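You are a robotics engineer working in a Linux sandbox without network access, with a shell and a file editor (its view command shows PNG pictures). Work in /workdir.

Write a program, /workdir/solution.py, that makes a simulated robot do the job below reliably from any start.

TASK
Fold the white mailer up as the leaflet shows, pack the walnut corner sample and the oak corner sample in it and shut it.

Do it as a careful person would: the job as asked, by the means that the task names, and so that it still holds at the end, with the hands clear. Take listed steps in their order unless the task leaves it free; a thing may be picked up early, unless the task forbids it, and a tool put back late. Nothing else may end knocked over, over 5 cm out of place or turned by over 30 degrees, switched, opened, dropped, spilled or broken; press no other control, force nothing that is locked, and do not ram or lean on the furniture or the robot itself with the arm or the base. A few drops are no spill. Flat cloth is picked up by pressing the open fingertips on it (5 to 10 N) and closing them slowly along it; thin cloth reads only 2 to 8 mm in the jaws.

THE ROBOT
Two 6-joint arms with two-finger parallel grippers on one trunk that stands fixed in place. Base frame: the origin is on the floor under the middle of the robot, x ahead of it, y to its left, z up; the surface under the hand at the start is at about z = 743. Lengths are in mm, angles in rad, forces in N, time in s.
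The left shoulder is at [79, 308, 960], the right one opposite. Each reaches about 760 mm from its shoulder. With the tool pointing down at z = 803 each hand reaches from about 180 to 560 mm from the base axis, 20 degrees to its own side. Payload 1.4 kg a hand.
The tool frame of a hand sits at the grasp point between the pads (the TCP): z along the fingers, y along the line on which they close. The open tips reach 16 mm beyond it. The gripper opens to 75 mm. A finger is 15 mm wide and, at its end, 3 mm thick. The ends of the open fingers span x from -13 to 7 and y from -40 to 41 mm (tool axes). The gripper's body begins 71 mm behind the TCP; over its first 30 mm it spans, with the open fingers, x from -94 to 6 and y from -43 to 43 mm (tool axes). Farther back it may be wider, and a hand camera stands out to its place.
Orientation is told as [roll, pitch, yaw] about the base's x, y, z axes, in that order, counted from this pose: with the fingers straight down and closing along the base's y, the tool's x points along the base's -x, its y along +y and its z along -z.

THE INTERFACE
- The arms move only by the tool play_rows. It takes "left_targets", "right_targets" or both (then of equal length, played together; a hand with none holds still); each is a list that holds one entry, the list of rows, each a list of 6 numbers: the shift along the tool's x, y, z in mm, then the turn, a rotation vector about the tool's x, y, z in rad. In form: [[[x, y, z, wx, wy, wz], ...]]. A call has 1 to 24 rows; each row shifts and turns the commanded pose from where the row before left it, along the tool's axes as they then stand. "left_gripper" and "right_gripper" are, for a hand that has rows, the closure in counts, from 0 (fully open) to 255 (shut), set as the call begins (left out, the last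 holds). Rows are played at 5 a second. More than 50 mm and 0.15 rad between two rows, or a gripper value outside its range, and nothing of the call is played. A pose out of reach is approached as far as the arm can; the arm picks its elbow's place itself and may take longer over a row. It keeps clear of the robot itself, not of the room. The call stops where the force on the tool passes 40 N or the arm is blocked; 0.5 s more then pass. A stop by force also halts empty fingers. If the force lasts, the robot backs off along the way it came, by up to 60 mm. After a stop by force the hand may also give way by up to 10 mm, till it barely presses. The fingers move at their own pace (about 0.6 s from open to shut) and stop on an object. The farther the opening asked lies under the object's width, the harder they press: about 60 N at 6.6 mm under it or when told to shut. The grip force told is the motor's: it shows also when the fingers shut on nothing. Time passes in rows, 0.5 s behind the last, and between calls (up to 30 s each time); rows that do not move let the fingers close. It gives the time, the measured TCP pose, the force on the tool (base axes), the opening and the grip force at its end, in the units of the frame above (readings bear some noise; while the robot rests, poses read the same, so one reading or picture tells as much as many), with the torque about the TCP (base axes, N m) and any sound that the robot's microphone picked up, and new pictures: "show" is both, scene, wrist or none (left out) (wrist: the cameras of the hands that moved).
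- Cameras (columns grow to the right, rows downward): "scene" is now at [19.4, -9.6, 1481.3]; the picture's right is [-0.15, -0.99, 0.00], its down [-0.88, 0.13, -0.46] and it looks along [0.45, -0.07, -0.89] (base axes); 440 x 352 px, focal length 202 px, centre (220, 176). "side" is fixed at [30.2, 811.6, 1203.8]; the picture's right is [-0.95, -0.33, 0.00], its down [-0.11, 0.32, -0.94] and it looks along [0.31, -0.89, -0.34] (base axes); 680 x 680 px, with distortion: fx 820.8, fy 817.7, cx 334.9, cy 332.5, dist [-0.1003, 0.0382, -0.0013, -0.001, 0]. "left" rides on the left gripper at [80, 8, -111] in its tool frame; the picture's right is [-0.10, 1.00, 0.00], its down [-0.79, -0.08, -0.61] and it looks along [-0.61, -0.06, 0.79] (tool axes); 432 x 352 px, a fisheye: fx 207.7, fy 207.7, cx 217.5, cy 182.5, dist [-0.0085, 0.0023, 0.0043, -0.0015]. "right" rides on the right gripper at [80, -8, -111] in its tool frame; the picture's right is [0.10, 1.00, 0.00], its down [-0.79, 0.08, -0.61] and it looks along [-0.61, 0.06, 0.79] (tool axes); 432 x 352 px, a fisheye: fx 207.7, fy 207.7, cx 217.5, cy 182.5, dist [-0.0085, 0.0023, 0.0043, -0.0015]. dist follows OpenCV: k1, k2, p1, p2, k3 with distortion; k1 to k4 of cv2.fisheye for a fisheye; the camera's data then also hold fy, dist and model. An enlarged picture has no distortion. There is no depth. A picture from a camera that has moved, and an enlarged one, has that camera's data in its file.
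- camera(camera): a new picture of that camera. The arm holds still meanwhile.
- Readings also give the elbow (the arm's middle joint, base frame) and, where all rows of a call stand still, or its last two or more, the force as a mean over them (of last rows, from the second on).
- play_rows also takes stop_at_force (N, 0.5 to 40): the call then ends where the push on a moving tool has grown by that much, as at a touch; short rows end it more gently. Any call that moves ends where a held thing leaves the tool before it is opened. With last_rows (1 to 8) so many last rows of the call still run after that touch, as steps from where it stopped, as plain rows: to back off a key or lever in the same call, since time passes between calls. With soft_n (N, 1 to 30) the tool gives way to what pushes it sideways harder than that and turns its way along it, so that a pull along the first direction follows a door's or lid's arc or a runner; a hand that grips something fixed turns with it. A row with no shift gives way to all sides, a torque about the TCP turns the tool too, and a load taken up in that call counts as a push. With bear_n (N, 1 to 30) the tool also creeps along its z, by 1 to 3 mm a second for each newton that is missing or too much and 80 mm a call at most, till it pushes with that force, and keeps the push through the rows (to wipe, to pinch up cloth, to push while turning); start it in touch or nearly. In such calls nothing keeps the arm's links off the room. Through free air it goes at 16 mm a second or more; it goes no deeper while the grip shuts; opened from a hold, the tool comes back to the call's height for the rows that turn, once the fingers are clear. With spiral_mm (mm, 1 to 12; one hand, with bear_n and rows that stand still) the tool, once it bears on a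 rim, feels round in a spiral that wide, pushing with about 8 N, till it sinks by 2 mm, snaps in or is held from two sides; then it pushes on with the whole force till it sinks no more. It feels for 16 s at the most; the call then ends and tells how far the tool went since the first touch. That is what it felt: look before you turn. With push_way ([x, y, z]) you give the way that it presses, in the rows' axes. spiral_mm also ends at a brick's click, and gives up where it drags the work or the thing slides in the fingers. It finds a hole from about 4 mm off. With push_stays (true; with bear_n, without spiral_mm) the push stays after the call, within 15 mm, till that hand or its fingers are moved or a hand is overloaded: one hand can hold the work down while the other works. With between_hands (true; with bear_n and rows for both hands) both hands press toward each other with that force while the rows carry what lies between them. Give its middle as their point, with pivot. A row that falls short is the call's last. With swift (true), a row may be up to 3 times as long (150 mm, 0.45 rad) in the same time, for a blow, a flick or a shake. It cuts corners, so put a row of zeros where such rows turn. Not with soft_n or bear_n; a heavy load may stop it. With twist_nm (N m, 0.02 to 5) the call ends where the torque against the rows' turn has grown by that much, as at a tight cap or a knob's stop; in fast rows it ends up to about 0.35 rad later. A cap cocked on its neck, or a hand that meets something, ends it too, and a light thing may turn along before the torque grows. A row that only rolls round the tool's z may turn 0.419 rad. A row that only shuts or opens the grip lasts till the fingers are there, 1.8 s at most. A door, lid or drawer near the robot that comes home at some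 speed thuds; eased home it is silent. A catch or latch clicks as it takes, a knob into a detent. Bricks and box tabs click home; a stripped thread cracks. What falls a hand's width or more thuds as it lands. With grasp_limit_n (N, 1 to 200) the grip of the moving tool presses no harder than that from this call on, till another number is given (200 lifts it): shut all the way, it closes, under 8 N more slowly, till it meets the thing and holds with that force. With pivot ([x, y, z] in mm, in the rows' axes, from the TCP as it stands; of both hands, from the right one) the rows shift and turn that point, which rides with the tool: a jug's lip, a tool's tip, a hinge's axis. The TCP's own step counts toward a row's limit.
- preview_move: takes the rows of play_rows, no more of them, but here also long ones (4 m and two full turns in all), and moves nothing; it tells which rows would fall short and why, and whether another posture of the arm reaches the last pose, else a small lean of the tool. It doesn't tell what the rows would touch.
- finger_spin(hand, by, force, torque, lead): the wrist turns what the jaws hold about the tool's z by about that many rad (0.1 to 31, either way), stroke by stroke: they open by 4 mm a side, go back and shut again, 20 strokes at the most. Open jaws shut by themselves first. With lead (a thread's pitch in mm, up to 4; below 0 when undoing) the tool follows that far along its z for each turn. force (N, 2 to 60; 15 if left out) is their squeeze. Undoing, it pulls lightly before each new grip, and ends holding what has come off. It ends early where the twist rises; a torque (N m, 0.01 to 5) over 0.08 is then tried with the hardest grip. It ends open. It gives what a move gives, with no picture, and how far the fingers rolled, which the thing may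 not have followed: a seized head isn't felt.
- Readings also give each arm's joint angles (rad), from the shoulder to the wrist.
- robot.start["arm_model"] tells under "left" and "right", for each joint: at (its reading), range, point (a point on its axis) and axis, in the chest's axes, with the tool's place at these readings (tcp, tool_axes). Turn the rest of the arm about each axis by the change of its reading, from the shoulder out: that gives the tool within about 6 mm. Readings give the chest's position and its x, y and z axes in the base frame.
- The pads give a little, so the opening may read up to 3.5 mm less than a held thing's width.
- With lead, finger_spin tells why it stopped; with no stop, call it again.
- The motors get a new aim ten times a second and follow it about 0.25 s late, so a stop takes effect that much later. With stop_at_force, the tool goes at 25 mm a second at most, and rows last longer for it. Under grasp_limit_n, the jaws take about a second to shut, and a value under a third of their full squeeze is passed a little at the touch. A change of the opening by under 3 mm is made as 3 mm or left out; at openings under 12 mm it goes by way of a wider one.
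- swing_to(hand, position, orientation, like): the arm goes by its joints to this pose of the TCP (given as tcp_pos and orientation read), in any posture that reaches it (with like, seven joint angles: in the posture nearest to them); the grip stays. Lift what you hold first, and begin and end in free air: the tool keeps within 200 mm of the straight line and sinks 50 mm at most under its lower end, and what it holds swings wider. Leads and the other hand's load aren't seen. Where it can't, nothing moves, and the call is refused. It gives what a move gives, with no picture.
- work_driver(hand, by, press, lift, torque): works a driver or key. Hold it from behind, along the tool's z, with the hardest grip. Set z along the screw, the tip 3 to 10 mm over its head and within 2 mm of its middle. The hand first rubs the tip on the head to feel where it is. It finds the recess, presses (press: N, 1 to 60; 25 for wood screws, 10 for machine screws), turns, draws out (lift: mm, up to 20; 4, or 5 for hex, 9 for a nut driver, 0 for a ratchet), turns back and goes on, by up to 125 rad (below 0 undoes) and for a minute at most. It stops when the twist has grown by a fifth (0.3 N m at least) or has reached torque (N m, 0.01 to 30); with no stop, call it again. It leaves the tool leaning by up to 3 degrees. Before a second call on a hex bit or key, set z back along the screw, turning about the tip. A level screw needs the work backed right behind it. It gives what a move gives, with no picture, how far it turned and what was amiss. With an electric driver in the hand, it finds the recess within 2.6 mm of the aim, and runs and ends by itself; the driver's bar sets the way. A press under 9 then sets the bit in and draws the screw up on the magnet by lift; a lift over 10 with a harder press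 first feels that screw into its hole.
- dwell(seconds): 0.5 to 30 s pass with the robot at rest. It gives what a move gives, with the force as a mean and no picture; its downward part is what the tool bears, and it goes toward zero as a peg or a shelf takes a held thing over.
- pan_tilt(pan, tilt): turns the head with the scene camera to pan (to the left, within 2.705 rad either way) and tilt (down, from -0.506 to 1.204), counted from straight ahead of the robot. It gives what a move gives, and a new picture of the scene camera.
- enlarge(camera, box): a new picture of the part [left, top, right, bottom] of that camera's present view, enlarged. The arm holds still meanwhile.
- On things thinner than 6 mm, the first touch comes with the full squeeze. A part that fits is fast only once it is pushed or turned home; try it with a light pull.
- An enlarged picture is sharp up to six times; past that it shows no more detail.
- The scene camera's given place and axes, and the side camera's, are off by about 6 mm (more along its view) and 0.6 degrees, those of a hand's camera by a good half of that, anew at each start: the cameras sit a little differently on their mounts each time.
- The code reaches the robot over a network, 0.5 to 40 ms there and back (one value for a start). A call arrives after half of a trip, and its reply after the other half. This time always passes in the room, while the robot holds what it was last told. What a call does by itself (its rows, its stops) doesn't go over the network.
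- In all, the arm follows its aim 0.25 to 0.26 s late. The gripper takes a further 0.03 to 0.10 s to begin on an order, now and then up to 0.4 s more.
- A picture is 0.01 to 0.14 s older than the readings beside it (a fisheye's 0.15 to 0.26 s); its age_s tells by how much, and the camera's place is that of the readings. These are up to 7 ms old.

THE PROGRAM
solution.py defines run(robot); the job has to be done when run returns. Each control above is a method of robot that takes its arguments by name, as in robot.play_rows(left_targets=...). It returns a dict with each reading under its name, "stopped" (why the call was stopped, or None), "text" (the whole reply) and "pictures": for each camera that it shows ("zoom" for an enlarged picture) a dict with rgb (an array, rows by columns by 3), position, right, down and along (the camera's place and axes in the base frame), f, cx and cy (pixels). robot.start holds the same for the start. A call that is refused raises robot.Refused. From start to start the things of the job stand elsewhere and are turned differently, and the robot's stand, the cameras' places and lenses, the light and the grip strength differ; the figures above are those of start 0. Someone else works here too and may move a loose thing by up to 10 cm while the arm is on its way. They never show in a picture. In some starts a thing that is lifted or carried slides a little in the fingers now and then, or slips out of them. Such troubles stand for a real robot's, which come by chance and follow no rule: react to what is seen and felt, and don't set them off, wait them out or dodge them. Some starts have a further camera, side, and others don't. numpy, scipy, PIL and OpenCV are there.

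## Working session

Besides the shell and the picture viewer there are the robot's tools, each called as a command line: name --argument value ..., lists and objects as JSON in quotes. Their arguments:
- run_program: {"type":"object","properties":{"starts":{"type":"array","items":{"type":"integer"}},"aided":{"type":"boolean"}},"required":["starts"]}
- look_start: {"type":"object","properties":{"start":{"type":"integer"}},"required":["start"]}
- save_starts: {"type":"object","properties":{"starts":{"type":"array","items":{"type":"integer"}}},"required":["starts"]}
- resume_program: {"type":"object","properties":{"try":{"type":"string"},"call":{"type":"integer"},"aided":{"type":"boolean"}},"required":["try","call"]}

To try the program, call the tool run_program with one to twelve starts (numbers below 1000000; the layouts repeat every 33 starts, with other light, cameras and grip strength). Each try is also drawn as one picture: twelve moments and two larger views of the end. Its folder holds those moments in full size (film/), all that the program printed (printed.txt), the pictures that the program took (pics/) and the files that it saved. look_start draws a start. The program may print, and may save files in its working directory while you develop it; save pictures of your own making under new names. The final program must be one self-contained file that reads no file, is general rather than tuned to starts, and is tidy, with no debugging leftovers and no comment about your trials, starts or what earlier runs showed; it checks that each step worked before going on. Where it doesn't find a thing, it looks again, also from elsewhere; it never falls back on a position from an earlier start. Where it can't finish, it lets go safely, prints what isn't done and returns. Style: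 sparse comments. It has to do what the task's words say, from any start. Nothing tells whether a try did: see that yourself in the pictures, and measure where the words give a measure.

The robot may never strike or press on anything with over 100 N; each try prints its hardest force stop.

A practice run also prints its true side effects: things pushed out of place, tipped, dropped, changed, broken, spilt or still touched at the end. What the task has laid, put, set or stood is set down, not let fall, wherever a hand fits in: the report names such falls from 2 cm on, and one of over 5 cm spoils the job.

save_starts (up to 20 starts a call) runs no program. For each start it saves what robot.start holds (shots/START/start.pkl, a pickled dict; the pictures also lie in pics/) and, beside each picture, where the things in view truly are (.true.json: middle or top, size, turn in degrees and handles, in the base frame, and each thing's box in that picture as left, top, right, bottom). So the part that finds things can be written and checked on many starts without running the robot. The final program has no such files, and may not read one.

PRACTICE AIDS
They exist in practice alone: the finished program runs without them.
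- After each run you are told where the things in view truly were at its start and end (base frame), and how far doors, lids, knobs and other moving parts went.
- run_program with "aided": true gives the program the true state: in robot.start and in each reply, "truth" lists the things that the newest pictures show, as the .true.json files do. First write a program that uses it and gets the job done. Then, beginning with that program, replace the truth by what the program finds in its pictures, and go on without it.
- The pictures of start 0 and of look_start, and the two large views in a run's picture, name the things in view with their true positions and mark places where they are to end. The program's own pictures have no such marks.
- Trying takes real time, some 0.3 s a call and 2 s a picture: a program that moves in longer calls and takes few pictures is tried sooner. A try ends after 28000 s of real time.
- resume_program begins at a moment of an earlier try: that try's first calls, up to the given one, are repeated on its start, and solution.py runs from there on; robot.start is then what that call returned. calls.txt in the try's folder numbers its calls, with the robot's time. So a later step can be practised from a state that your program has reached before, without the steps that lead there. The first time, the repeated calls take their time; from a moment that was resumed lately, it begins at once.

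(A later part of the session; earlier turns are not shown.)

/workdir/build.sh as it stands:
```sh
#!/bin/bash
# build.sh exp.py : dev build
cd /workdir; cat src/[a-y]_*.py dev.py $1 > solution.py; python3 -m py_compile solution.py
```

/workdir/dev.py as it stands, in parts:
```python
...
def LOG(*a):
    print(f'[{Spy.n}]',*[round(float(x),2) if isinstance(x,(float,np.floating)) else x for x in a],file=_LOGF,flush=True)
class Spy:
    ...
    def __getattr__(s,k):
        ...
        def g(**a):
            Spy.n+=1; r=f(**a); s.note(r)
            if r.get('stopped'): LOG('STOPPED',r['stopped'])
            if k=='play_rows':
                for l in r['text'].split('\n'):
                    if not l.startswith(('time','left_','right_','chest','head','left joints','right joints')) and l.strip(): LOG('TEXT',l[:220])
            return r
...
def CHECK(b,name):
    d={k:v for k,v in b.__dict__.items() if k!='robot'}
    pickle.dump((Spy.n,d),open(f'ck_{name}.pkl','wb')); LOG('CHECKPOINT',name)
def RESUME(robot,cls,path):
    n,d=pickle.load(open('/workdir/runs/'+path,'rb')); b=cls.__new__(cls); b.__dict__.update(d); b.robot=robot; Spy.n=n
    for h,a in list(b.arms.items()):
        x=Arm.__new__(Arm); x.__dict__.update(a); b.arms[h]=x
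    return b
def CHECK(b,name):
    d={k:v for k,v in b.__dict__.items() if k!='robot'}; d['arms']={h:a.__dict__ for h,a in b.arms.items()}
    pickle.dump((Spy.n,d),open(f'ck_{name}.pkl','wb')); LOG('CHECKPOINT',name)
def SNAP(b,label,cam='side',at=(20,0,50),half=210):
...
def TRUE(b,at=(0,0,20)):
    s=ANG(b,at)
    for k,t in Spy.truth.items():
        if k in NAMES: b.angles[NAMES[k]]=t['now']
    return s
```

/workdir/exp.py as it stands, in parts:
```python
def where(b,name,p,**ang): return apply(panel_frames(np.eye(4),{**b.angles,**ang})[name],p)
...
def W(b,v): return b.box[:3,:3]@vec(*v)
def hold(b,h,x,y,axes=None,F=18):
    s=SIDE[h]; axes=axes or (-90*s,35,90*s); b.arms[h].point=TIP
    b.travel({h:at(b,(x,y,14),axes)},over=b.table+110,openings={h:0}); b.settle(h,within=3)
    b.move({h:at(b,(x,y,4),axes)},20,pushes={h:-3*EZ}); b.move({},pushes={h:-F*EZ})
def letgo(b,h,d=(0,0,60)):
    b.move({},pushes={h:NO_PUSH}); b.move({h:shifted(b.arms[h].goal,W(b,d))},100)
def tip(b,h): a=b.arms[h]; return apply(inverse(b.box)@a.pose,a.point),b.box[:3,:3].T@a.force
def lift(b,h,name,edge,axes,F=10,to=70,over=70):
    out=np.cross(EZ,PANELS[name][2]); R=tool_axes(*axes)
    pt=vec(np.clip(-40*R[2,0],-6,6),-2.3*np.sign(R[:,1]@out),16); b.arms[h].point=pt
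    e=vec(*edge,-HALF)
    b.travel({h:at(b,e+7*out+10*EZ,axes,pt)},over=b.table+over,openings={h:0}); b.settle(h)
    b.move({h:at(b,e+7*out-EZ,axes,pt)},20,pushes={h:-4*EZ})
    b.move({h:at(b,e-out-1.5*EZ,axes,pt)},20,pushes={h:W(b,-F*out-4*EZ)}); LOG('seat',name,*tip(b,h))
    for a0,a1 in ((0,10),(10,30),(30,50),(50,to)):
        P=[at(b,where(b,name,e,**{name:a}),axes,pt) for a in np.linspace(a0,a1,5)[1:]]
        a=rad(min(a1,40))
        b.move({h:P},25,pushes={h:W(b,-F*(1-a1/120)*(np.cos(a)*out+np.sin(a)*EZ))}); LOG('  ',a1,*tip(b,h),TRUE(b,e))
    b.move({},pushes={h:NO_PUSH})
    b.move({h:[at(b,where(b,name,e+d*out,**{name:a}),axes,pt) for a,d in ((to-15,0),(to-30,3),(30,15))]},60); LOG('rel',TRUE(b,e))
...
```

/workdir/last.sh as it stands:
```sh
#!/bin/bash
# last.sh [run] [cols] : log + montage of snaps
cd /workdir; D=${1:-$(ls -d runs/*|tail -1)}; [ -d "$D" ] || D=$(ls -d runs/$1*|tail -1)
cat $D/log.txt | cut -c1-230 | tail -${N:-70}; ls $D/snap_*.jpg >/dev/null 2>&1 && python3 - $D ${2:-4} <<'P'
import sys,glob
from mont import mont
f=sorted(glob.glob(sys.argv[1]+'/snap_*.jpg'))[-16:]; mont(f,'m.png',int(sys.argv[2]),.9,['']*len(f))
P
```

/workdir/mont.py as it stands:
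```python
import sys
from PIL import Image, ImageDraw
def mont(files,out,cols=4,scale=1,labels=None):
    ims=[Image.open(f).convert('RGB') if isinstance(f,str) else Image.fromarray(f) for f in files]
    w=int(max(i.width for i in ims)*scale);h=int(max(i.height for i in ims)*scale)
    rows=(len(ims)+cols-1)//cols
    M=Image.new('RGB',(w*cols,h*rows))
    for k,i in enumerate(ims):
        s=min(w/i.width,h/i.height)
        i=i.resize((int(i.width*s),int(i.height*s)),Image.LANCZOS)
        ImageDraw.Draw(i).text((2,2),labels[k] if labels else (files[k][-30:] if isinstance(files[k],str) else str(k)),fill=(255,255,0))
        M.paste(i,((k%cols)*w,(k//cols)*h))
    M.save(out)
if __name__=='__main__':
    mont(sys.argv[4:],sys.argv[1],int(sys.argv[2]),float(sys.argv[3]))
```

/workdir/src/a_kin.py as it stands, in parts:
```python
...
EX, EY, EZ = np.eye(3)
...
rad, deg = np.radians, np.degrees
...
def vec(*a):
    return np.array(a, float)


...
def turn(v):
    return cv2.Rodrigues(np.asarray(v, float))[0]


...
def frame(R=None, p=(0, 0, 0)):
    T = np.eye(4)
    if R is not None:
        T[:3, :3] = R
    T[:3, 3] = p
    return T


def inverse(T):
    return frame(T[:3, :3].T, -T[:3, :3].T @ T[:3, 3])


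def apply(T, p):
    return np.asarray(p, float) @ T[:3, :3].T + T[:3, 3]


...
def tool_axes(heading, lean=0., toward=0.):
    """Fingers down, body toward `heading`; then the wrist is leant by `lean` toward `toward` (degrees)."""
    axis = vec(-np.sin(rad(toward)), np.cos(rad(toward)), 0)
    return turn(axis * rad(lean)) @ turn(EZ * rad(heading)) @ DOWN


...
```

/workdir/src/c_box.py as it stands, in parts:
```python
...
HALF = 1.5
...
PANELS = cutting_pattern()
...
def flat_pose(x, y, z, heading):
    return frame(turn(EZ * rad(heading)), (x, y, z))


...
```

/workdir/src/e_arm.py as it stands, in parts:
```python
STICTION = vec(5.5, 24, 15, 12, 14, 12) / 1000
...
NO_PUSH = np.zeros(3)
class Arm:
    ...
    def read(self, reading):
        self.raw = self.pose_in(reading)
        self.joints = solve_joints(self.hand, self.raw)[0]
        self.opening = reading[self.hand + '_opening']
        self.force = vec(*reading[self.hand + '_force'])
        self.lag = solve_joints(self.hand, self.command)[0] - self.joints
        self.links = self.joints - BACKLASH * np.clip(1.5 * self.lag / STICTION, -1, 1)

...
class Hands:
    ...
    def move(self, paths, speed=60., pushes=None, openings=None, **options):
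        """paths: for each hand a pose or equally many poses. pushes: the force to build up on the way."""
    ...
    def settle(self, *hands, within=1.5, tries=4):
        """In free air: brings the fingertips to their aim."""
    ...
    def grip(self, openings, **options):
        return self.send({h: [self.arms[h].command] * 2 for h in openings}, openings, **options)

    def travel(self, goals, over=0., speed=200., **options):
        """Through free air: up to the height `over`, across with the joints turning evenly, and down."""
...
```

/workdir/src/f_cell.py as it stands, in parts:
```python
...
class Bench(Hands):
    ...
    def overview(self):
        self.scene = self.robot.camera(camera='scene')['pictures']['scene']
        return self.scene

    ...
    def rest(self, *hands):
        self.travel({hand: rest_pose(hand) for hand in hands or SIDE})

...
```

```bash
cd /workdir && sed -i "s/'chest','head',/'chest','head','stops so far',/" dev.py; grep -v "stops so far" runs/014_start22/log.txt | head -42 | cut -c1-200
```

```text
[51] CHECKPOINT hold
[52] TEXT left hand out of reach, approached as far as the arm can: row 21 (row 21: the arm would meet the other arm; short by 11.0 mm and 0.052 rad)
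[54] TEXT left hand out of reach, approached as far as the arm can: row 1 (row 1: the arm would meet the other arm; short by 10.0 mm and 0.14 rad)
[59] TEXT left hand out of reach, approached as far as the arm can: row 2 (row 2: the arm would meet the other arm; short by 14.0 mm and 0.052 rad)
[59] 70 6 0 8 [-132.    68.8   22.1] [-112.3   67.3   25.9] [-3.9  4.2  1.2]
[60] TEXT left hand out of reach, approached as far as the arm can: row 1 (row 1: the arm would meet the other arm; short by 21.0 mm and 0.052 rad)
[61]       8 [-110.9   67.    26.6] [-3.6  2.2 -2.5] [394.0, 32.0, 758.0] 9.0 t0 
[62] TEXT left hand out of reach, approached as far as the arm can: row 1 (row 1: the arm would meet the other arm; short by 4.0 mm and 0.0 rad)
[63]       18 [-110.7   66.8   26.5] [-3.   1.6 -1.2] [394.0, 32.0, 758.0] 9.0 t0 
[70]       flat [394.0, 32.0, 758.0] 9.0 t0 
[78] 70 12 0 8 [-163.6   78.1   -6. ] [-160.5   86.6   -7.5] [-11.8   6.1  13.1]
[80]       8 [-123.3   61.4   17.9] [-0.7 -0.4 -2.7] [394.0, 32.0, 758.0] 9.0 t0 
[82]       18 [-117.3   63.1   24.7] [-2.2 -0.  -4.7] [394.0, 32.0, 758.0] 9.0 t0 
[89]       flat [394.0, 32.0, 758.0] 9.0 t0 
[97] 70 20 0 8 [-165.8   77.2  -11. ] [-153.9   78.8  -10.6] [-11.6   2.7   8. ]
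[99]       8 [-119.2   70.2   19.5] [-1.3  0.1 -2.8] [394.0, 32.0, 758.0] 9.0 t0 
[101]       18 [-112.2   70.7   27.7] [-1.2  0.1 -3.7] [394.0, 32.0, 758.0] 9.0 t0 
[108]       flat [394.0, 32.0, 758.0] 9.0 t0 
[109] STOPPED stopped in row 6 (left hand): the arm was blocked (arm near the robot's body); the commanded pose is now the measured one
[109] TEXT stopped in row 6 (left hand): the arm was blocked (arm near the robot's body); the commanded pose is now the measured one
[116] 70 35 0 8 [-154.2   49.    -9.1] [-152.    49.8   -9.2] [-16.    6.1  13.7]
[118]       8 [-151.3   49.1   -6.8] [-12.2   0.   -8.1] [394.0, 32.0, 758.0] 9.0 t0 
[120]       18 [-101.6   30.4   30.2] [-0.7 -0.2 -3.2] [394.0, 32.0, 758.0] 9.0 t0 
[127]       flat [394.0, 32.0, 758.0] 9.0 t0 
[135] 70 10 15 8 [-144.    42.4   -2.4] [-127.1   40.5   -1.9] [-8.5  5.6 10.3]
[137]       8 [-91.2  15.1  22.3] [ 0.  -1.5 -2.4] [410.0, 31.0, 758.0] 10.0 t0 front=1
[139]       18 [-84.1  11.9  32.1] [-0.8 -1.1 -4.7] [410.0, 31.0, 758.0] 10.0 t0 front=1
[146]       flat [410.0, 31.0, 758.0] 10.0 t0 front=1
[154] 70 10 30 8 [-143.5   41.8   -2.3] [-110.8   36.4   -1.9] [-5.9  6.8 10.9]
[156]       8 [-87.9  13.4  28.7] [-0.5 -0.6 -2.8] [419.0, 31.0, 758.0] 10.0 t0 front=1
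[158]       18 [-77.4  11.2  40.6] [-2.2 -0.3 -5.2] [419.0, 31.0, 758.0] 10.0 t0 front=1
[165]       flat [419.0, 31.0, 758.0] 10.0 t0 front=1
[173] 70 10 0 5 [-140.7   39.3   -1.9] [-123.6   34.3   -1.8] [-5.   5.1  4.7]
[175]       8 [-109.6   19.8   14.2] [-0.4 -0.6 -3.9] [419.0, 31.0, 758.0] 10.0 t0 front=1
[177]       18 [-106.6   18.2   16.4] [-0.8 -0.5 -3.3] [419.0, 31.0, 758.0] 10.0 t0 front=1
[184]       flat [419.0, 31.0, 758.0] 10.0 t0 front=1
[192] 70 10 0 12 [-141.4   33.4   -2.3] [-94.   28.1  -2.4] [-5.   5.   5.2]
[193] TEXT left hand out of reach, approached as far as the arm can: row 1 (row 1: the arm would meet the other arm; short by 8.0 mm and 0.017 rad)
[194]       8 [-77.   20.1  -0.9] [-3.3  1.9 -1.1] [447.0, 31.0, 758.0] 10.0 t0 
[195] TEXT left hand out of reach, approached as far as the arm can: row 1 (row 1: the arm would meet the other arm; short by 3.0 mm and 0.0 rad)
[196]       18 [-76.7  19.9  -0.8] [-2.4  1.5 -0.9] [447.0, 31.0, 758.0] 10.0 t0 
[203]       flat [447.0, 31.0, 758.0] 10.0 t0 
```

```bash
cd /workdir
cat >> lib0.py <<'E'
def axes2(out,lean,side,flip):
    hd=deg(np.arctan2(out[1],out[0]))+flip*90
    return turn(np.cross(EZ,out)*rad(lean))@tool_axes(hd,side,hd+180)
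def pry(b,h,name,edge,flip,side=0,N=16,G=8,to=50,op=72,steps=(15,30),over=60):
    out=np.cross(EZ,PANELS[name][2]); e=vec(*edge,-HALF); a=b.arms[h]
    A=lambda lean:axes2(out,lean,side,flip); R0=A(3)
    pad=vec(np.clip(-40*R0[2,0],-6,6),op/2*np.sign(R0[:,1]@out),16); heel=pad*(1,-1,1)
    P=lambda p,lean,pt:b.box@frame(A(lean),p-A(lean)@pt)
    a.point=pad
    b.travel({h:P(e+4*out+10*EZ,6,pad)},over=b.table+over,openings={h:op}); b.settle(h)
    b.move({h:P(e+4*out-3*EZ,6,pad)},20); z0=tip(b,h)[0]
    b.move({h:P(e+.5*out-3*EZ,6,pad)},20); z1=tip(b,h)[0]
    a.point=(pad+heel)/2
    b.move({h:P(e+.5*out-2*EZ,3,pad)},20,pushes={h:-N*EZ}); LOG('pry',name,z0,z1,*tip(b,h))
    a.point=.2*pad+.8*heel; b.move({},pushes={h:-N*EZ})
    r=b.grip({h:op-12},grasp_limit_n=G); r=b.grip({h:op-12}); LOG('  grip',a.opening,r[h+'_grasp_force'])
    a.point=heel; c=apply(inverse(b.box)@a.goal,heel)
    for t in (*steps,to):
        r=b.move({h:[P(c,l,heel) for l in np.linspace(deg(np.arcsin(-(inverse(b.box)@a.goal)[:3,2]@out/np.cos(rad(side)))),-t,4)[1:]]},30); LOG('   ',t,a.opening,r[h+'_grasp_force'],*tip(b,h),TRUE(b,e))
    b.grip({h:75}); letgo(b,h,-10*out+50*EZ); LOG('  rest',TRUE(b,e))
E
cat > e.py <<'E'
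def run(robot):
    b=RESUME(Spy(robot),Bench,'006_start22/ck_cal.pkl')
    for a in b.arms.values(): a.way,a.friction=np.zeros(6),np.array([STICTION,STICTION])
    L,R='left','right'
    pry(b,L,'front',(-129.7,35),1)
    pry(b,L,'left inner',(0,240),-1,over=90)
    pry(b,L,'left wing',(205,151.3),-1,side=25,op=63,over=90)
    b.rest(L)
    pry(b,R,'right wing',(205,-151.3),1,side=35,op=63,over=90,to=40)
    b.rest(R)
E
cat lib0.py e.py > exp.py; ./build.sh exp.py
```

```text
(no output)
```

resume_program --try "006_start22" --call 45 --aided true

```text
start 22: the program crashed; ended at 113 s after 13 calls; force stops 0; side effects: sample mailer is still touched; sample mailer front is still touched; picture: runs/015_start22/film.png
truly, at the start (base frame, mm): white mailer middle [394.0, 32.0, 758.0], turned -81.0 degrees; walnut corner sample middle [514.0, 326.0, 766.0], turned -88.0 degrees; white mailer inside top [398.0, 32.0, 759.0], turned -81.0 degrees; oak corner sample middle [520.0, -260.0, 766.0], turned -50.0 degrees; white mailer left front ear middle [277.0, 150.0, 758.0], turned to -0.0 degrees (shut 90.0, open 0.0); white mailer left outer wall middle [372.0, 170.0, 758.0], turned to 0.0 degrees (shut 90.0, open 0.0); white mailer left wall top middle [366.0, 204.0, 758.0], turned to -0.0 degrees (shut 90.0, open 0.0); white mailer left inner wall middle [361.0, 238.0, 758.0], turned to -0.0 degrees (shut 90.0, open 0.0); white mailer front wall middle [297.0, 16.0, 758.0], turned to 0.0 degrees (shut 90.0, open 0.0); white mailer left back ear middle [468.0, 180.0, 758.0], turned to 0.0 degrees (shut 90.0, open 0.0); white mailer back wall middle [491.0, 47.0, 758.0], turned to 0.0 degrees (shut 90.0, open 0.0); white mailer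 right front ear middle [320.0, -117.0, 758.0], turned to -0.0 degrees (shut 90.0, open 0.0); white mailer left lid wing middle [568.0, 182.0, 758.0], turned to 0.0 degrees (shut 90.0, open 0.0); white mailer right outer wall middle [416.0, -106.0, 758.0], turned to 0.0 degrees (shut 90.0, open 0.0); white mailer lid middle [586.0, 63.0, 758.0], turned to -0.0 degrees (shut 90.0, open 0.0); packing work board middle [523.0, -49.0, 752.0], turned -81.0 degrees
truly, at the end (base frame, mm): white mailer middle [395.0, 32.0, 758.0], turned -81.0 degrees; walnut corner sample middle [514.0, 326.0, 766.0], turned -88.0 degrees; white mailer inside top [399.0, 32.0, 759.0], turned -81.0 degrees; oak corner sample middle [520.0, -260.0, 766.0], turned -50.0 degrees; white mailer front wall middle [299.0, 16.0, 762.0], turned to 7.3 degrees (shut 90.0, open 0.0); white mailer left front ear middle [279.0, 150.0, 762.0], turned to -0.0 degrees (shut 90.0, open 0.0); white mailer left outer wall middle [373.0, 170.0, 758.0], turned to 0.1 degrees (shut 90.0, open 0.0); white mailer left wall top middle [368.0, 205.0, 758.0], turned to -0.0 degrees (shut 90.0, open 0.0); white mailer right front ear middle [321.0, -117.0, 762.0], turned to 0.0 degrees (shut 90.0, open 0.0); white mailer back wall middle [492.0, 47.0, 758.0], turned to -0.0 degrees (shut 90.0, open 0.0); white mailer left inner wall middle [362.0, 238.0, 758.0], turned to -0.0 degrees (shut 90.0, open 0.0); white mailer right outer wall middle [417.0, -106.0, 758.0], turned to 0.1 degrees (shut 90.0, open 0.0); white mailer left back ear middle [469.0, 180.0, 758.0], turned to 0.0 degrees (shut 90.0, open 0.0); white mailer right wall top middle [423.0, -141.0, 758.0], turned to -0.0 degrees (shut 90.0, open 0.0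); packing work board middle [523.0, -49.0, 752.0], turned -81.0 degrees; white mailer right back ear middle [512.0, -86.0, 758.0], turned to 0.0 degrees (shut 90.0, open 0.0)
truly, parts that move: white mailer left front ear turns from 90 (shut) to 0 (open) degrees: -0 at the start, -0 to -0 on the way, -0 at the end; white mailer left outer wall turns from 90 (shut) to 0 (open) degrees: 0 at the start, 0 to 0.1 on the way, 0.1 at the end; white mailer left wall top turns from 90 (shut) to 0 (open) degrees: -0 at the start, -0 to -0 on the way, -0 at the end; white mailer left inner wall turns from 90 (shut) to 0 (open) degrees: -0 at the start, -0 to -0 on the way, -0 at the end; white mailer front wall turns from 90 (shut) to 0 (open) degrees: 0 at the start, 0 to 17.7 on the way, 7.3 at the end; white mailer left back ear turns from 90 (shut) to 0 (open) degrees: 0 at the start, 0 to 0 on the way, 0 at the end; white mailer back wall turns from 90 (shut) to 0 (open) degrees: 0 at the start, 0 to 0 on the way, -0 at the end; white mailer right front ear turns from 90 (shut) to 0 (open) degrees: -0 at the start, -0 to -0 on the way, 0 at the end
Traceback (most recent call last):
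  File "solution.py", line 794, in run
    pry(b,L,'front',(-129.7,35),1)
    ~~~^^^^^^^^^^^^^^^^^^^^^^^^^^^
  File "solution.py", line 788, in pry
    r=b.move({h:[P(c,l,heel) for l in np.linspace(deg(np.arcsin(-(inverse(b.box)@a.goal)[:3,2]@out/np.cos(rad(side)))),-t,4)[1:]]},30); LOG('   ',t,a.opening,r[h+'_grasp_force'],*tip(b,h),TRUE(b,e))
  File "solution.py", line 533, in move
    raise Trouble(f'a pose is out of the {hand} hand\'s reach')
<run_path>.Trouble: a pose is out of the left hand's reach
```

```bash
cd /workdir && ./last.sh | grep -v SNAP
```

```text
[51] pry front [-136.9   40.4   -1.8] [-136.1   41.1   -2. ] [-101.    39.9   -2.2] [-1.7  4.3 18.1]
[54]   grip 64.2 10.2
[56]     15 63.5 7.2 [-61.5  39.4  -2. ] [-4.1  3.6 17.1] [394.0, 32.0, 758.0] 9.0 t0 front=18
[58]     30 58.1 0.1 [-61.7  38.2  -4.2] [-5.   4.2 15.5] [395.0, 32.0, 758.0] 9.0 t0 front=7
```

```bash
cd /workdir && sed -i 's/op-12/op-35/g; s/to=50,op=72,steps=(15,30)/to=42,op=75,steps=(15,25,35)/' lib0.py && sed -i 's/op=63/op=68/g' e.py && cat lib0.py e.py > exp.py; ./build.sh exp.py
```

```text
(no output)
```

resume_program --try "006_start22" --call 45 --aided true

```text
start 22: the program crashed; ended at 119 s after 20 calls; force stops 0; side effects: sample mailer is still touched; picture: runs/016_start22/film.png
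truly, at the start (base frame, mm): white mailer middle [394.0, 32.0, 758.0], turned -81.0 degrees; walnut corner sample middle [514.0, 326.0, 766.0], turned -88.0 degrees; white mailer inside top [398.0, 32.0, 759.0], turned -81.0 degrees; oak corner sample middle [520.0, -260.0, 766.0], turned -50.0 degrees; white mailer left front ear middle [277.0, 150.0, 758.0], turned to -0.0 degrees (shut 90.0, open 0.0); white mailer left outer wall middle [372.0, 170.0, 758.0], turned to 0.0 degrees (shut 90.0, open 0.0); white mailer left wall top middle [366.0, 204.0, 758.0], turned to -0.0 degrees (shut 90.0, open 0.0); white mailer left inner wall middle [361.0, 238.0, 758.0], turned to -0.0 degrees (shut 90.0, open 0.0); white mailer front wall middle [297.0, 16.0, 758.0], turned to 0.0 degrees (shut 90.0, open 0.0); white mailer left back ear middle [468.0, 180.0, 758.0], turned to 0.0 degrees (shut 90.0, open 0.0); white mailer back wall middle [491.0, 47.0, 758.0], turned to 0.0 degrees (shut 90.0, open 0.0); white mailer right front ear middle [320.0, -117.0, 758.0], turned to -0.0 degrees (shut 90.0, open 0.0); white mailer left lid wing middle [568.0, 182.0, 758.0], turned to 0.0 degrees (shut 90.0, open 0.0); white mailer right outer wall middle [416.0, -106.0, 758.0], turned to 0.0 degrees (shut 90.0, open 0.0); white mailer lid middle [586.0, 63.0, 758.0], turned to -0.0 degrees (shut 90.0, open 0.0); packing work board middle [523.0, -49.0, 752.0], turned -81.0 degrees
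truly, at the end (base frame, mm): white mailer middle [395.0, 32.0, 758.0], turned -81.0 degrees; walnut corner sample middle [514.0, 326.0, 766.0], turned -88.0 degrees; white mailer inside top [399.0, 32.0, 759.0], turned -81.0 degrees; oak corner sample middle [520.0, -260.0, 766.0], turned -50.0 degrees; white mailer front wall middle [299.0, 16.0, 761.0], turned to 6.6 degrees (shut 90.0, open 0.0); white mailer left front ear middle [278.0, 150.0, 761.0], turned to 0.0 degrees (shut 90.0, open 0.0); white mailer left outer wall middle [373.0, 170.0, 758.0], turned to 0.0 degrees (shut 90.0, open 0.0); white mailer left wall top middle [367.0, 204.0, 758.0], turned to -0.0 degrees (shut 90.0, open 0.0); white mailer right front ear middle [321.0, -117.0, 761.0], turned to 0.0 degrees (shut 90.0, open 0.0); white mailer back wall middle [492.0, 47.0, 758.0], turned to 0.0 degrees (shut 90.0, open 0.0); white mailer right outer wall middle [417.0, -107.0, 758.0], turned to 0.0 degrees (shut 90.0, open 0.0); white mailer left inner wall middle [362.0, 238.0, 758.0], turned to -0.0 degrees (shut 90.0, open 0.0); white mailer left back ear middle [469.0, 180.0, 758.0], turned to 0.0 degrees (shut 90.0, open 0.0); white mailer right wall top middle [423.0, -141.0, 758.0], turned to -0.0 degrees (shut 90.0, open 0.0); packing work board middle [523.0, -49.0, 752.0], turned -81.0 degrees; white mailer right back ear middle [512.0, -86.0, 758.0], turned to 0.0 degrees (shut 90.0, open 0.0)
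truly, parts that move: white mailer left front ear turns from 90 (shut) to 0 (open) degrees: -0 at the start, -0 to -0 on the way, 0 at the end; white mailer left outer wall turns from 90 (shut) to 0 (open) degrees: 0 at the start, 0 to 0 on the way, 0 at the end; white mailer left wall top turns from 90 (shut) to 0 (open) degrees: -0 at the start, -0 to -0 on the way, -0 at the end; white mailer left inner wall turns from 90 (shut) to 0 (open) degrees: -0 at the start, -0 to -0 on the way, -0 at the end; white mailer front wall turns from 90 (shut) to 0 (open) degrees: 0 at the start, 0 to 18.8 on the way, 6.6 at the end; white mailer left back ear turns from 90 (shut) to 0 (open) degrees: 0 at the start, 0 to 0 on the way, 0 at the end; white mailer back wall turns from 90 (shut) to 0 (open) degrees: 0 at the start, 0 to 0 on the way, 0 at the end; white mailer right front ear turns from 90 (shut) to 0 (open) degrees: -0 at the start, -0 to -0 on the way, 0 at the end
Traceback (most recent call last):
  File "solution.py", line 794, in run
    pry(b,L,'front',(-129.7,35),1)
    ~~~^^^^^^^^^^^^^^^^^^^^^^^^^^^
  File "solution.py", line 789, in pry
    b.grip({h:75}); letgo(b,h,-10*out+50*EZ); LOG('  rest',TRUE(b,e))
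                    ~~~~~^^^^^^^^^^^^^^^^^^^
  File "solution.py", line 743, in letgo
    b.move({},pushes={h:NO_PUSH}); b.move({h:shifted(b.arms[h].goal,W(b,d))},100)
                                   ~~~~~~^^^^^^^^^^^^^^^^^^^^^^^^^^^^^^^^^^^^^^^^
  File "solution.py", line 533, in move
    raise Trouble(f'a pose is out of the {hand} hand\'s reach')
<run_path>.Trouble: a pose is out of the left hand's reach
```

```bash
cd /workdir && ./last.sh | grep -v SNAP
```

```text
[52] pry front [-135.    36.8   -2.3] [-134.6   37.7   -2.4] [-98.3  36.6  -2.2] [-3.9  3.6 18. ]
[55]   grip 68.8 10.5
[57]     15 68.0 6.9 [-57.4  36.   -1.6] [-5.3  3.5 18.2] [394.0, 32.0, 758.0] 9.0 t0 front=19
[59]     25 48.6 0.1 [-51.2  35.3  -5.6] [-2.3  3.3 13.5] [395.0, 32.0, 758.0] 9.0 t0 front=7
[61]     35 38.4 0.0 [-48.8  34.9 -10.2] [-4.6  4.8 13.7] [395.0, 32.0, 758.0] 9.0 t0 front=7
[63]     42 38.4 0.0 [-49.6  34.3 -11.5] [-6.   5.2 13.7] [395.0, 32.0, 758.0] 9.0 t0 front=7
```

```bash
cd /workdir && python3 - <<'E'
s=open('lib0.py').read()
s=s.replace("*tip(b,h),TRUE(b,e))\n    b.grip({h:75}); letgo(b,h,-10*out+50*EZ)","*tip(b,h),TRUE(b,e))\n        if snap: a.point=pad*(1,a.opening/op,1); SNAP(b,str(t),h,half=16); a.point=heel\n    b.grip({h:75}); b.move({h:P(c+35*EZ-5*out,-20,heel)},60,pushes={h:NO_PUSH}); b.move({h:P(c+70*EZ,0,heel)},100)").replace("over=60):","over=60,snap=0):")
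open('lib0.py','w').write(s)
E
cat > e.py <<'E'
def run(robot):
    b=RESUME(Spy(robot),Bench,'006_start22/ck_cal.pkl')
    for a in b.arms.values(): a.way,a.friction=np.zeros(6),np.array([STICTION,STICTION])
    L,R='left','right'
    pry(b,L,'front',(-129.7,35),1,N=26,G=15,steps=(0,8,16,24,32),to=40,snap=1)
    pry(b,L,'left inner',(0,240),-1,over=90,N=22,G=12,steps=(20,),snap=1)
    pry(b,L,'left wing',(205,151.3),-1,side=25,op=68,over=90,N=22,G=12,steps=(0,10,20),snap=1)
    b.rest(L)
E
cat lib0.py e.py > exp.py; ./build.sh exp.py
```

```text
(no output)
```

resume_program --try "006_start22" --call 45 --aided true

```text
start 22: the program crashed; ended at 172 s after 76 calls; force stops 0; side effects: sample mailer lid is still touched; sample mailer left dust is still touched; picture: runs/017_start22/film.png
truly, at the start (base frame, mm): white mailer middle [394.0, 32.0, 758.0], turned -81.0 degrees; walnut corner sample middle [514.0, 326.0, 766.0], turned -88.0 degrees; white mailer inside top [398.0, 32.0, 759.0], turned -81.0 degrees; oak corner sample middle [520.0, -260.0, 766.0], turned -50.0 degrees; white mailer left front ear middle [277.0, 150.0, 758.0], turned to -0.0 degrees (shut 90.0, open 0.0); white mailer left outer wall middle [372.0, 170.0, 758.0], turned to 0.0 degrees (shut 90.0, open 0.0); white mailer left wall top middle [366.0, 204.0, 758.0], turned to -0.0 degrees (shut 90.0, open 0.0); white mailer left inner wall middle [361.0, 238.0, 758.0], turned to -0.0 degrees (shut 90.0, open 0.0); white mailer front wall middle [297.0, 16.0, 758.0], turned to 0.0 degrees (shut 90.0, open 0.0); white mailer left back ear middle [468.0, 180.0, 758.0], turned to 0.0 degrees (shut 90.0, open 0.0); white mailer back wall middle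 [491.0, 47.0, 758.0], turned to 0.0 degrees (shut 90.0, open 0.0); white mailer right front ear middle [320.0, -117.0, 758.0], turned to -0.0 degrees (shut 90.0, open 0.0); white mailer left lid wing middle [568.0, 182.0, 758.0], turned to 0.0 degrees (shut 90.0, open 0.0); white mailer right outer wall middle [416.0, -106.0, 758.0], turned to 0.0 degrees (shut 90.0, open 0.0); white mailer lid middle [586.0, 63.0, 758.0], turned to -0.0 degrees (shut 90.0, open 0.0); packing work board middle [523.0, -49.0, 752.0], turned -81.0 degrees
truly, at the end (base frame, mm): white mailer middle [397.0, 30.0, 758.0], turned -81.0 degrees; walnut corner sample middle [514.0, 326.0, 766.0], turned -88.0 degrees; white mailer inside top [401.0, 31.0, 759.0], turned -81.0 degrees; oak corner sample middle [520.0, -260.0, 766.0], turned -50.0 degrees; white mailer left lid wing middle [572.0, 178.0, 768.0], turned to 24.6 degrees (shut 90.0, open 0.0); white mailer left back ear middle [471.0, 178.0, 758.0], turned to 0.1 degrees (shut 90.0, open 0.0); white mailer lid middle [589.0, 61.0, 758.0], turned to 0.0 degrees (shut 90.0, open 0.0); white mailer tuck flap middle [681.0, 75.0, 758.0], turned to 0.1 degrees (shut 90.0, open 0.0); white mailer back wall middle [494.0, 46.0, 758.0], turned to -0.0 degrees (shut 90.0, open 0.0); white mailer left outer wall middle [375.0, 168.0, 758.0], turned to 0.0 degrees (shut 90.0, open 0.0); white mailer left wall top middle [369.0, 203.0, 758.0], turned to 0.4 degrees (shut 90.0, open 0.0); white mailer left inner wall middle [364.0, 235.0, 767.0], turned to 15.7 degrees (shut 90.0, open 0.0); packing work board middle [523.0, -49.0, 752.0], turned -81.0 degrees; white mailer right lid wing middle [610.0, -58.0, 758.0], turned to 0.0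 degrees (shut 90.0, open 0.0); white mailer right back ear middle [514.0, -88.0, 758.0], turned to 0.0 degrees (shut 90.0, open 0.0); white mailer left front ear middle [281.0, 148.0, 763.0], turned to 0.0 degrees (shut 90.0, open 0.0)
truly, parts that move: white mailer left front ear turns from 90 (shut) to 0 (open) degrees: -0 at the start, -0 to -0 on the way, 0 at the end; white mailer left outer wall turns from 90 (shut) to 0 (open) degrees: 0 at the start, -0.1 to 0.3 on the way, 0 at the end; white mailer left wall top turns from 90 (shut) to 0 (open) degrees: -0 at the start, -0 to 11.8 on the way, 0.4 at the end; white mailer left inner wall turns from 90 (shut) to 0 (open) degrees: -0 at the start, -0 to 42.4 on the way, 15.7 at the end; white mailer front wall turns from 90 (shut) to 0 (open) degrees: 0 at the start, 0 to 29.4 on the way, 10.2 at the end; white mailer left back ear turns from 90 (shut) to 0 (open) degrees: 0 at the start, 0 to 0.1 on the way, 0.1 at the end; white mailer back wall turns from 90 (shut) to 0 (open) degrees: 0 at the start, -0.1 to 0 on the way, -0 at the end; white mailer right front ear turns from 90 (shut) to 0 (open) degrees: -0 at the start, -0 to -0 on the way, 0 at the end
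Traceback (most recent call last):
  File "solution.py", line 797, in run
    pry(b,L,'left wing',(205,151.3),-1,side=25,op=68,over=90,N=22,G=12,steps=(0,10,20),snap=1)
    ~~~^^^^^^^^^^^^^^^^^^^^^^^^^^^^^^^^^^^^^^^^^^^^^^^^^^^^^^^^^^^^^^^^^^^^^^^^^^^^^^^^^^^^^^^
  File "solution.py", line 788, in pry
    r=b.move({h:[P(c,l,heel) for l in np.linspace(deg(np.arcsin(-(inverse(b.box)@a.goal)[:3,2]@out/np.cos(rad(side)))),-t,4)[1:]]},30); LOG('   ',t,a.opening,r[h+'_grasp_force'],*tip(b,h),TRUE(b,e))
  File "solution.py", line 533, in move
    raise Trouble(f'a pose is out of the {hand} hand\'s reach')
<run_path>.Trouble: a pose is out of the left hand's reach
```

```bash
cd /workdir && ./last.sh | grep -v SNAP
```

```text
[52] pry front [-135.    36.8   -2.3] [-134.7   37.7   -2.3] [-99.   36.8  -3. ] [-3.8  2.3 27.7]
[55]   grip 69.2 10.9
[57]     0 69.2 10.3 [-60.1  36.7  -2.8] [-3.3  0.3 26.5] [394.0, 32.0, 758.0] 9.0 t0 front=2
[61]     8 68.8 14.7 [-58.9  36.4  -2.8] [-4.1  0.9 26.7] [394.0, 32.0, 758.0] 9.0 t0 front=11
[64]     16 68.0 12.0 [-57.7  36.5  -2.9] [-4.1  0.8 26.4] [394.0, 32.0, 758.0] 9.0 t0 front=20
[67]     24 66.5 9.4 [-57.1  36.4  -3.4] [-4.1  2.4 25.2] [394.0, 32.0, 758.0] 9.0 t0 front=29
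[70]     32 40.7 0.1 [-52.7  35.8 -10.7] [-2.   3.2 23.7] [395.0, 32.0, 758.0] 9.0 t0 front=10
[73]     40 40.3 0.1 [-53.6  36.  -12.7] [-3.9  4.4 23. ] [395.0, 32.0, 758.0] 9.0 t0 front=10
[78]   rest [396.0, 32.0, 758.0] 9.0 t0 front=10
[87] pry left inner [ -2.  245.7  -2.7] [ -1.9 246.   -3. ] [ -1.7 209.1  -3.1] [-2.4  3.3 23.7]
[90]   grip 67.3 10.9
[92]     20 65.4 8.0 [ -0.7 168.5  -3.2] [-2.   3.7 21.7] [396.0, 32.0, 758.0] 9.0 t0 front=10 Linner=12 Ltop=12
[95]     42 61.2 8.0 [ -0.4 167.9  -5.6] [-3.4  4.9 21.5] [397.0, 32.0, 758.0] 9.0 t0 front=10 Linner=42 Ltop=5
[100]   rest [397.0, 30.0, 758.0] 9.0 t0 front=10 Linner=16
[109] pry left wing [207.7 154.9  -1.3] [208.5 154.   -1.7] [204.1 121.1  -6.2] [-3.1  0.4 22.8]
[112]   grip 60.4 10.7
[114]     0 60.4 11.2 [202.4  84.7  -6.2] [-2.7  3.  21.9] [397.0, 30.0, 758.0] 9.0 t0 Linner=16 Lwing=1
[117]     10 59.7 7.8 [203.9  84.   -5.3] [-2.8  1.7 21.9] [397.0, 30.0, 758.0] 9.0 t0 Linner=16 Lwing=13
[120]     20 58.1 8.3 [204.3  83.1  -5.6] [-3.6  3.3 21.3] [397.0, 30.0, 758.0] 9.0 t0 Linner=16 Lwing=25
```

View /workdir/m.png

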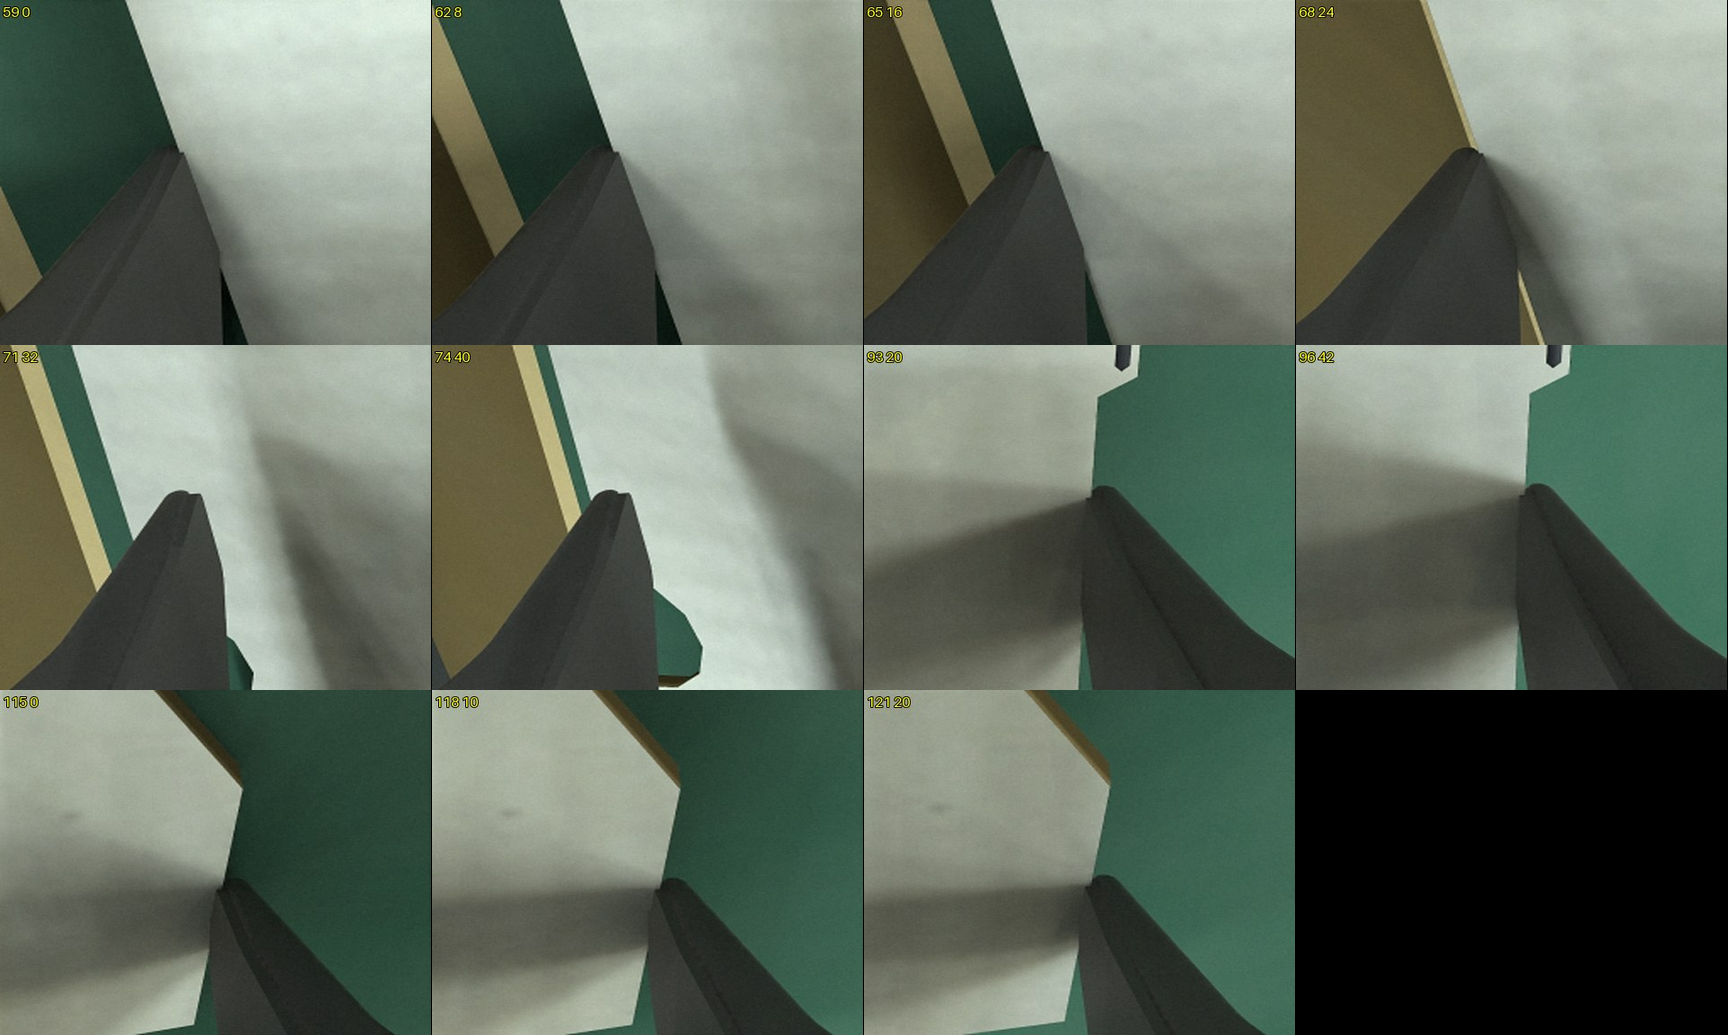

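```bash
cd /workdir
python3 - <<'E'
s=open('lib0.py').read()
i=s.index('def lift'); j=s.index('def axes2')
s=s[:i]+s[j:]+'''
def bend(b,h,name,edge,flip,side,peak,depth=16,lean=20,over=90,snap=1):
    out=np.cross(EZ,PANELS[name][2]); e=vec(*edge,-HALF); a=b.arms[h]
    a0=b.angles.get(name,0); R0=axes2(out,0,side,flip)
    pt=vec(np.clip(-40*R0[2,0],-6,6),-2.3*np.sign(R0[:,1]@out),16); a.point=pt
    def P(t,d=0):
        l=np.interp(t,(40,80),(lean,8)); R=axes2(out,l,side,flip)
        if t<90-l+8: p=where(b,name,e,**{name:t})-depth*(np.cos(rad(l-8))*EZ+np.sin(rad(l-8))*out)
        else: p=where(b,name,e-depth*out,**{name:t})
        p[2]=max(p[2],2)
        return b.box@frame(R,p+d*out-R@pt)
    b.travel({h:P(a0,12)},over=b.table+over,openings={h:0}); b.settle(h,within=2.5)
    b.move({h:P(a0)},30,pushes={h:W(b,-3*out)})
    b.move({h:[P(t) for t in np.linspace(a0,60,5)]},40); LOG('  60',*tip(b,h),TRUE(b,e))
    b.move({h:[P(t) for t in np.linspace(60,peak,10)]},50,pushes={h:W(b,-3*EZ)}); LOG('  peak',*tip(b,h),TRUE(b,e))
    if snap: SNAP(b,name,at=where(b,name,e,**{name:90}),half=130)
    b.move({h:[P(t) for t in np.linspace(peak,60,6)]+[P(50,15)]},80,pushes={h:NO_PUSH}); LOG('  rest',TRUE(b,e))
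    letgo(b,h,(0,0,70))
def start(robot,ck='006_start22/ck_cal.pkl'):
    b=RESUME(Spy(robot),Bench,ck)
    if ck.startswith('006'):
        for a in b.arms.values(): a.way,a.friction=np.zeros(6),np.array([STICTION,STICTION])
    return b
def TRACK(b):
    # follow the box by truth (dev)
    b.overview(); m=Spy.truth['white mailer']; T=flat_pose(*m['centre'][:2],0,m['yaw']+90)
    if not hasattr(b,'t0'): b.t0=b.box@inverse(T)
    b.box=b.t0@T
L,R='left','right'
'''
open('lib0.py','w').write(s)
E
cat > e.py <<'E'
def run(robot):
    b=start(robot); TRACK(b)
    for k in range(2):
        pry(b,L,'back',(127,115),-1,side=30,N=22,G=14,steps=(25,),to=45,snap=1); TRACK(b)
    SNAP(b,'back'); b.rest(L); TRACK(b); CHECK(b,'pried')
    for k in range(2):
        pry(b,L,'front',(-129.7,50),1,N=22,G=14,side=20,steps=(22,),to=38); TRACK(b)
    b.rest(L); TRACK(b); TRUE(b,(-90,0,0))
    hold(b,R,15,-70)
    bend(b,L,'front',(-129.7,70),1,35,172)
    letgo(b,R); b.rest(); SNAP(b,'end')
E
cat lib0.py e.py > exp.py; ./build.sh exp.py
```

```text
(no output)
```

resume_program --try "006_start22" --call 45 --aided true

```text
start 22: the program ran to its end; ended at 257 s after 116 calls; force stops 1, the hardest at 63 N; side effects: none; picture: runs/018_start22/film.png
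truly, at the start (base frame, mm): white mailer middle [394.0, 32.0, 758.0], turned -81.0 degrees; walnut corner sample middle [514.0, 326.0, 766.0], turned -88.0 degrees; white mailer inside top [398.0, 32.0, 759.0], turned -81.0 degrees; oak corner sample middle [520.0, -260.0, 766.0], turned -50.0 degrees; white mailer left front ear middle [277.0, 150.0, 758.0], turned to -0.0 degrees (shut 90.0, open 0.0); white mailer left outer wall middle [372.0, 170.0, 758.0], turned to 0.0 degrees (shut 90.0, open 0.0); white mailer left wall top middle [366.0, 204.0, 758.0], turned to -0.0 degrees (shut 90.0, open 0.0); white mailer left inner wall middle [361.0, 238.0, 758.0], turned to -0.0 degrees (shut 90.0, open 0.0); white mailer front wall middle [297.0, 16.0, 758.0], turned to 0.0 degrees (shut 90.0, open 0.0); white mailer left back ear middle [468.0, 180.0, 758.0], turned to 0.0 degrees (shut 90.0, open 0.0); white mailer back wall middle [491.0, 47.0, 758.0], turned to 0.0 degrees (shut 90.0, open 0.0); white mailer right front ear middle [320.0, -117.0, 758.0], turned to -0.0 degrees (shut 90.0, open 0.0); white mailer left lid wing middle [568.0, 182.0, 758.0], turned to 0.0 degrees (shut 90.0, open 0.0); white mailer right outer wall middle [416.0, -106.0, 758.0], turned to 0.0 degrees (shut 90.0, open 0.0); white mailer lid middle [586.0, 63.0, 758.0], turned to -0.0 degrees (shut 90.0, open 0.0); packing work board middle [523.0, -49.0, 752.0], turned -81.0 degrees
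truly, at the end (base frame, mm): white mailer middle [418.0, 40.0, 758.0], turned -90.0 degrees; walnut corner sample middle [514.0, 326.0, 766.0], turned -88.0 degrees; white mailer inside top [422.0, 40.0, 760.0], turned -90.0 degrees; oak corner sample middle [520.0, -260.0, 766.0], turned -50.0 degrees; white mailer left front ear middle [325.0, 175.0, 769.0], turned to 0.0 degrees (shut 90.0, open 0.0); white mailer left inner wall middle [420.0, 249.0, 758.0], turned to -0.0 degrees (shut 90.0, open 0.0); white mailer left wall top middle [420.0, 214.0, 758.0], turned to -0.0 degrees (shut 90.0, open 0.0); white mailer right inner wall middle [417.0, -170.0, 758.0], turned to -0.0 degrees (shut 90.0, open 0.0); white mailer left outer wall middle [420.0, 180.0, 758.0], turned to 0.0 degrees (shut 90.0, open 0.0); white mailer right front ear middle [322.0, -94.0, 769.0], turned to -0.0 degrees (shut 90.0, open 0.0); white mailer right wall top middle [417.0, -135.0, 758.0], turned to 0.0 degrees (shut 90.0, open 0.0); shirt mount middle [257.0, 686.0, 755.0], turned -78.0 degrees; white mailer right outer wall middle [417.0, -100.0, 758.0], turned to 0.1 degrees (shut 90.0, open 0.0); white mailer left back ear middle [516.0, 174.0, 759.0], turned to 0.7 degrees (shut 90.0, open 0.0); white mailer front wall middle [323.0, 40.0, 769.0], turned to 20.1 degrees (shut 90.0, open 0.0); white mailer right back ear middle [514.0, -96.0, 760.0], turned to 1.2 degrees (shut 90.0, open 0.0)
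truly, parts that move: white mailer left front ear turns from 90 (shut) to 0 (open) degrees: -0 at the start, -0 to 0.1 on the way, 0 at the end; white mailer left outer wall turns from 90 (shut) to 0 (open) degrees: 0 at the start, 0 to 0.2 on the way, 0 at the end; white mailer left wall top turns from 90 (shut) to 0 (open) degrees: -0 at the start, -0 to -0 on the way, -0 at the end; white mailer left inner wall turns from 90 (shut) to 0 (open) degrees: -0 at the start, -0 to -0 on the way, -0 at the end; white mailer front wall turns from 90 (shut) to 0 (open) degrees: 0 at the start, 0 to 53.3 on the way, 20.1 at the end; white mailer left back ear turns from 90 (shut) to 0 (open) degrees: 0 at the start, 0 to 0.8 on the way, 0.7 at the end; white mailer back wall turns from 90 (shut) to 0 (open) degrees: 0 at the start, 0 to 2.5 on the way, 2.1 at the end; white mailer right front ear turns from 90 (shut) to 0 (open) degrees: -0 at the start, -0 to -0 on the way, -0 at the end
```

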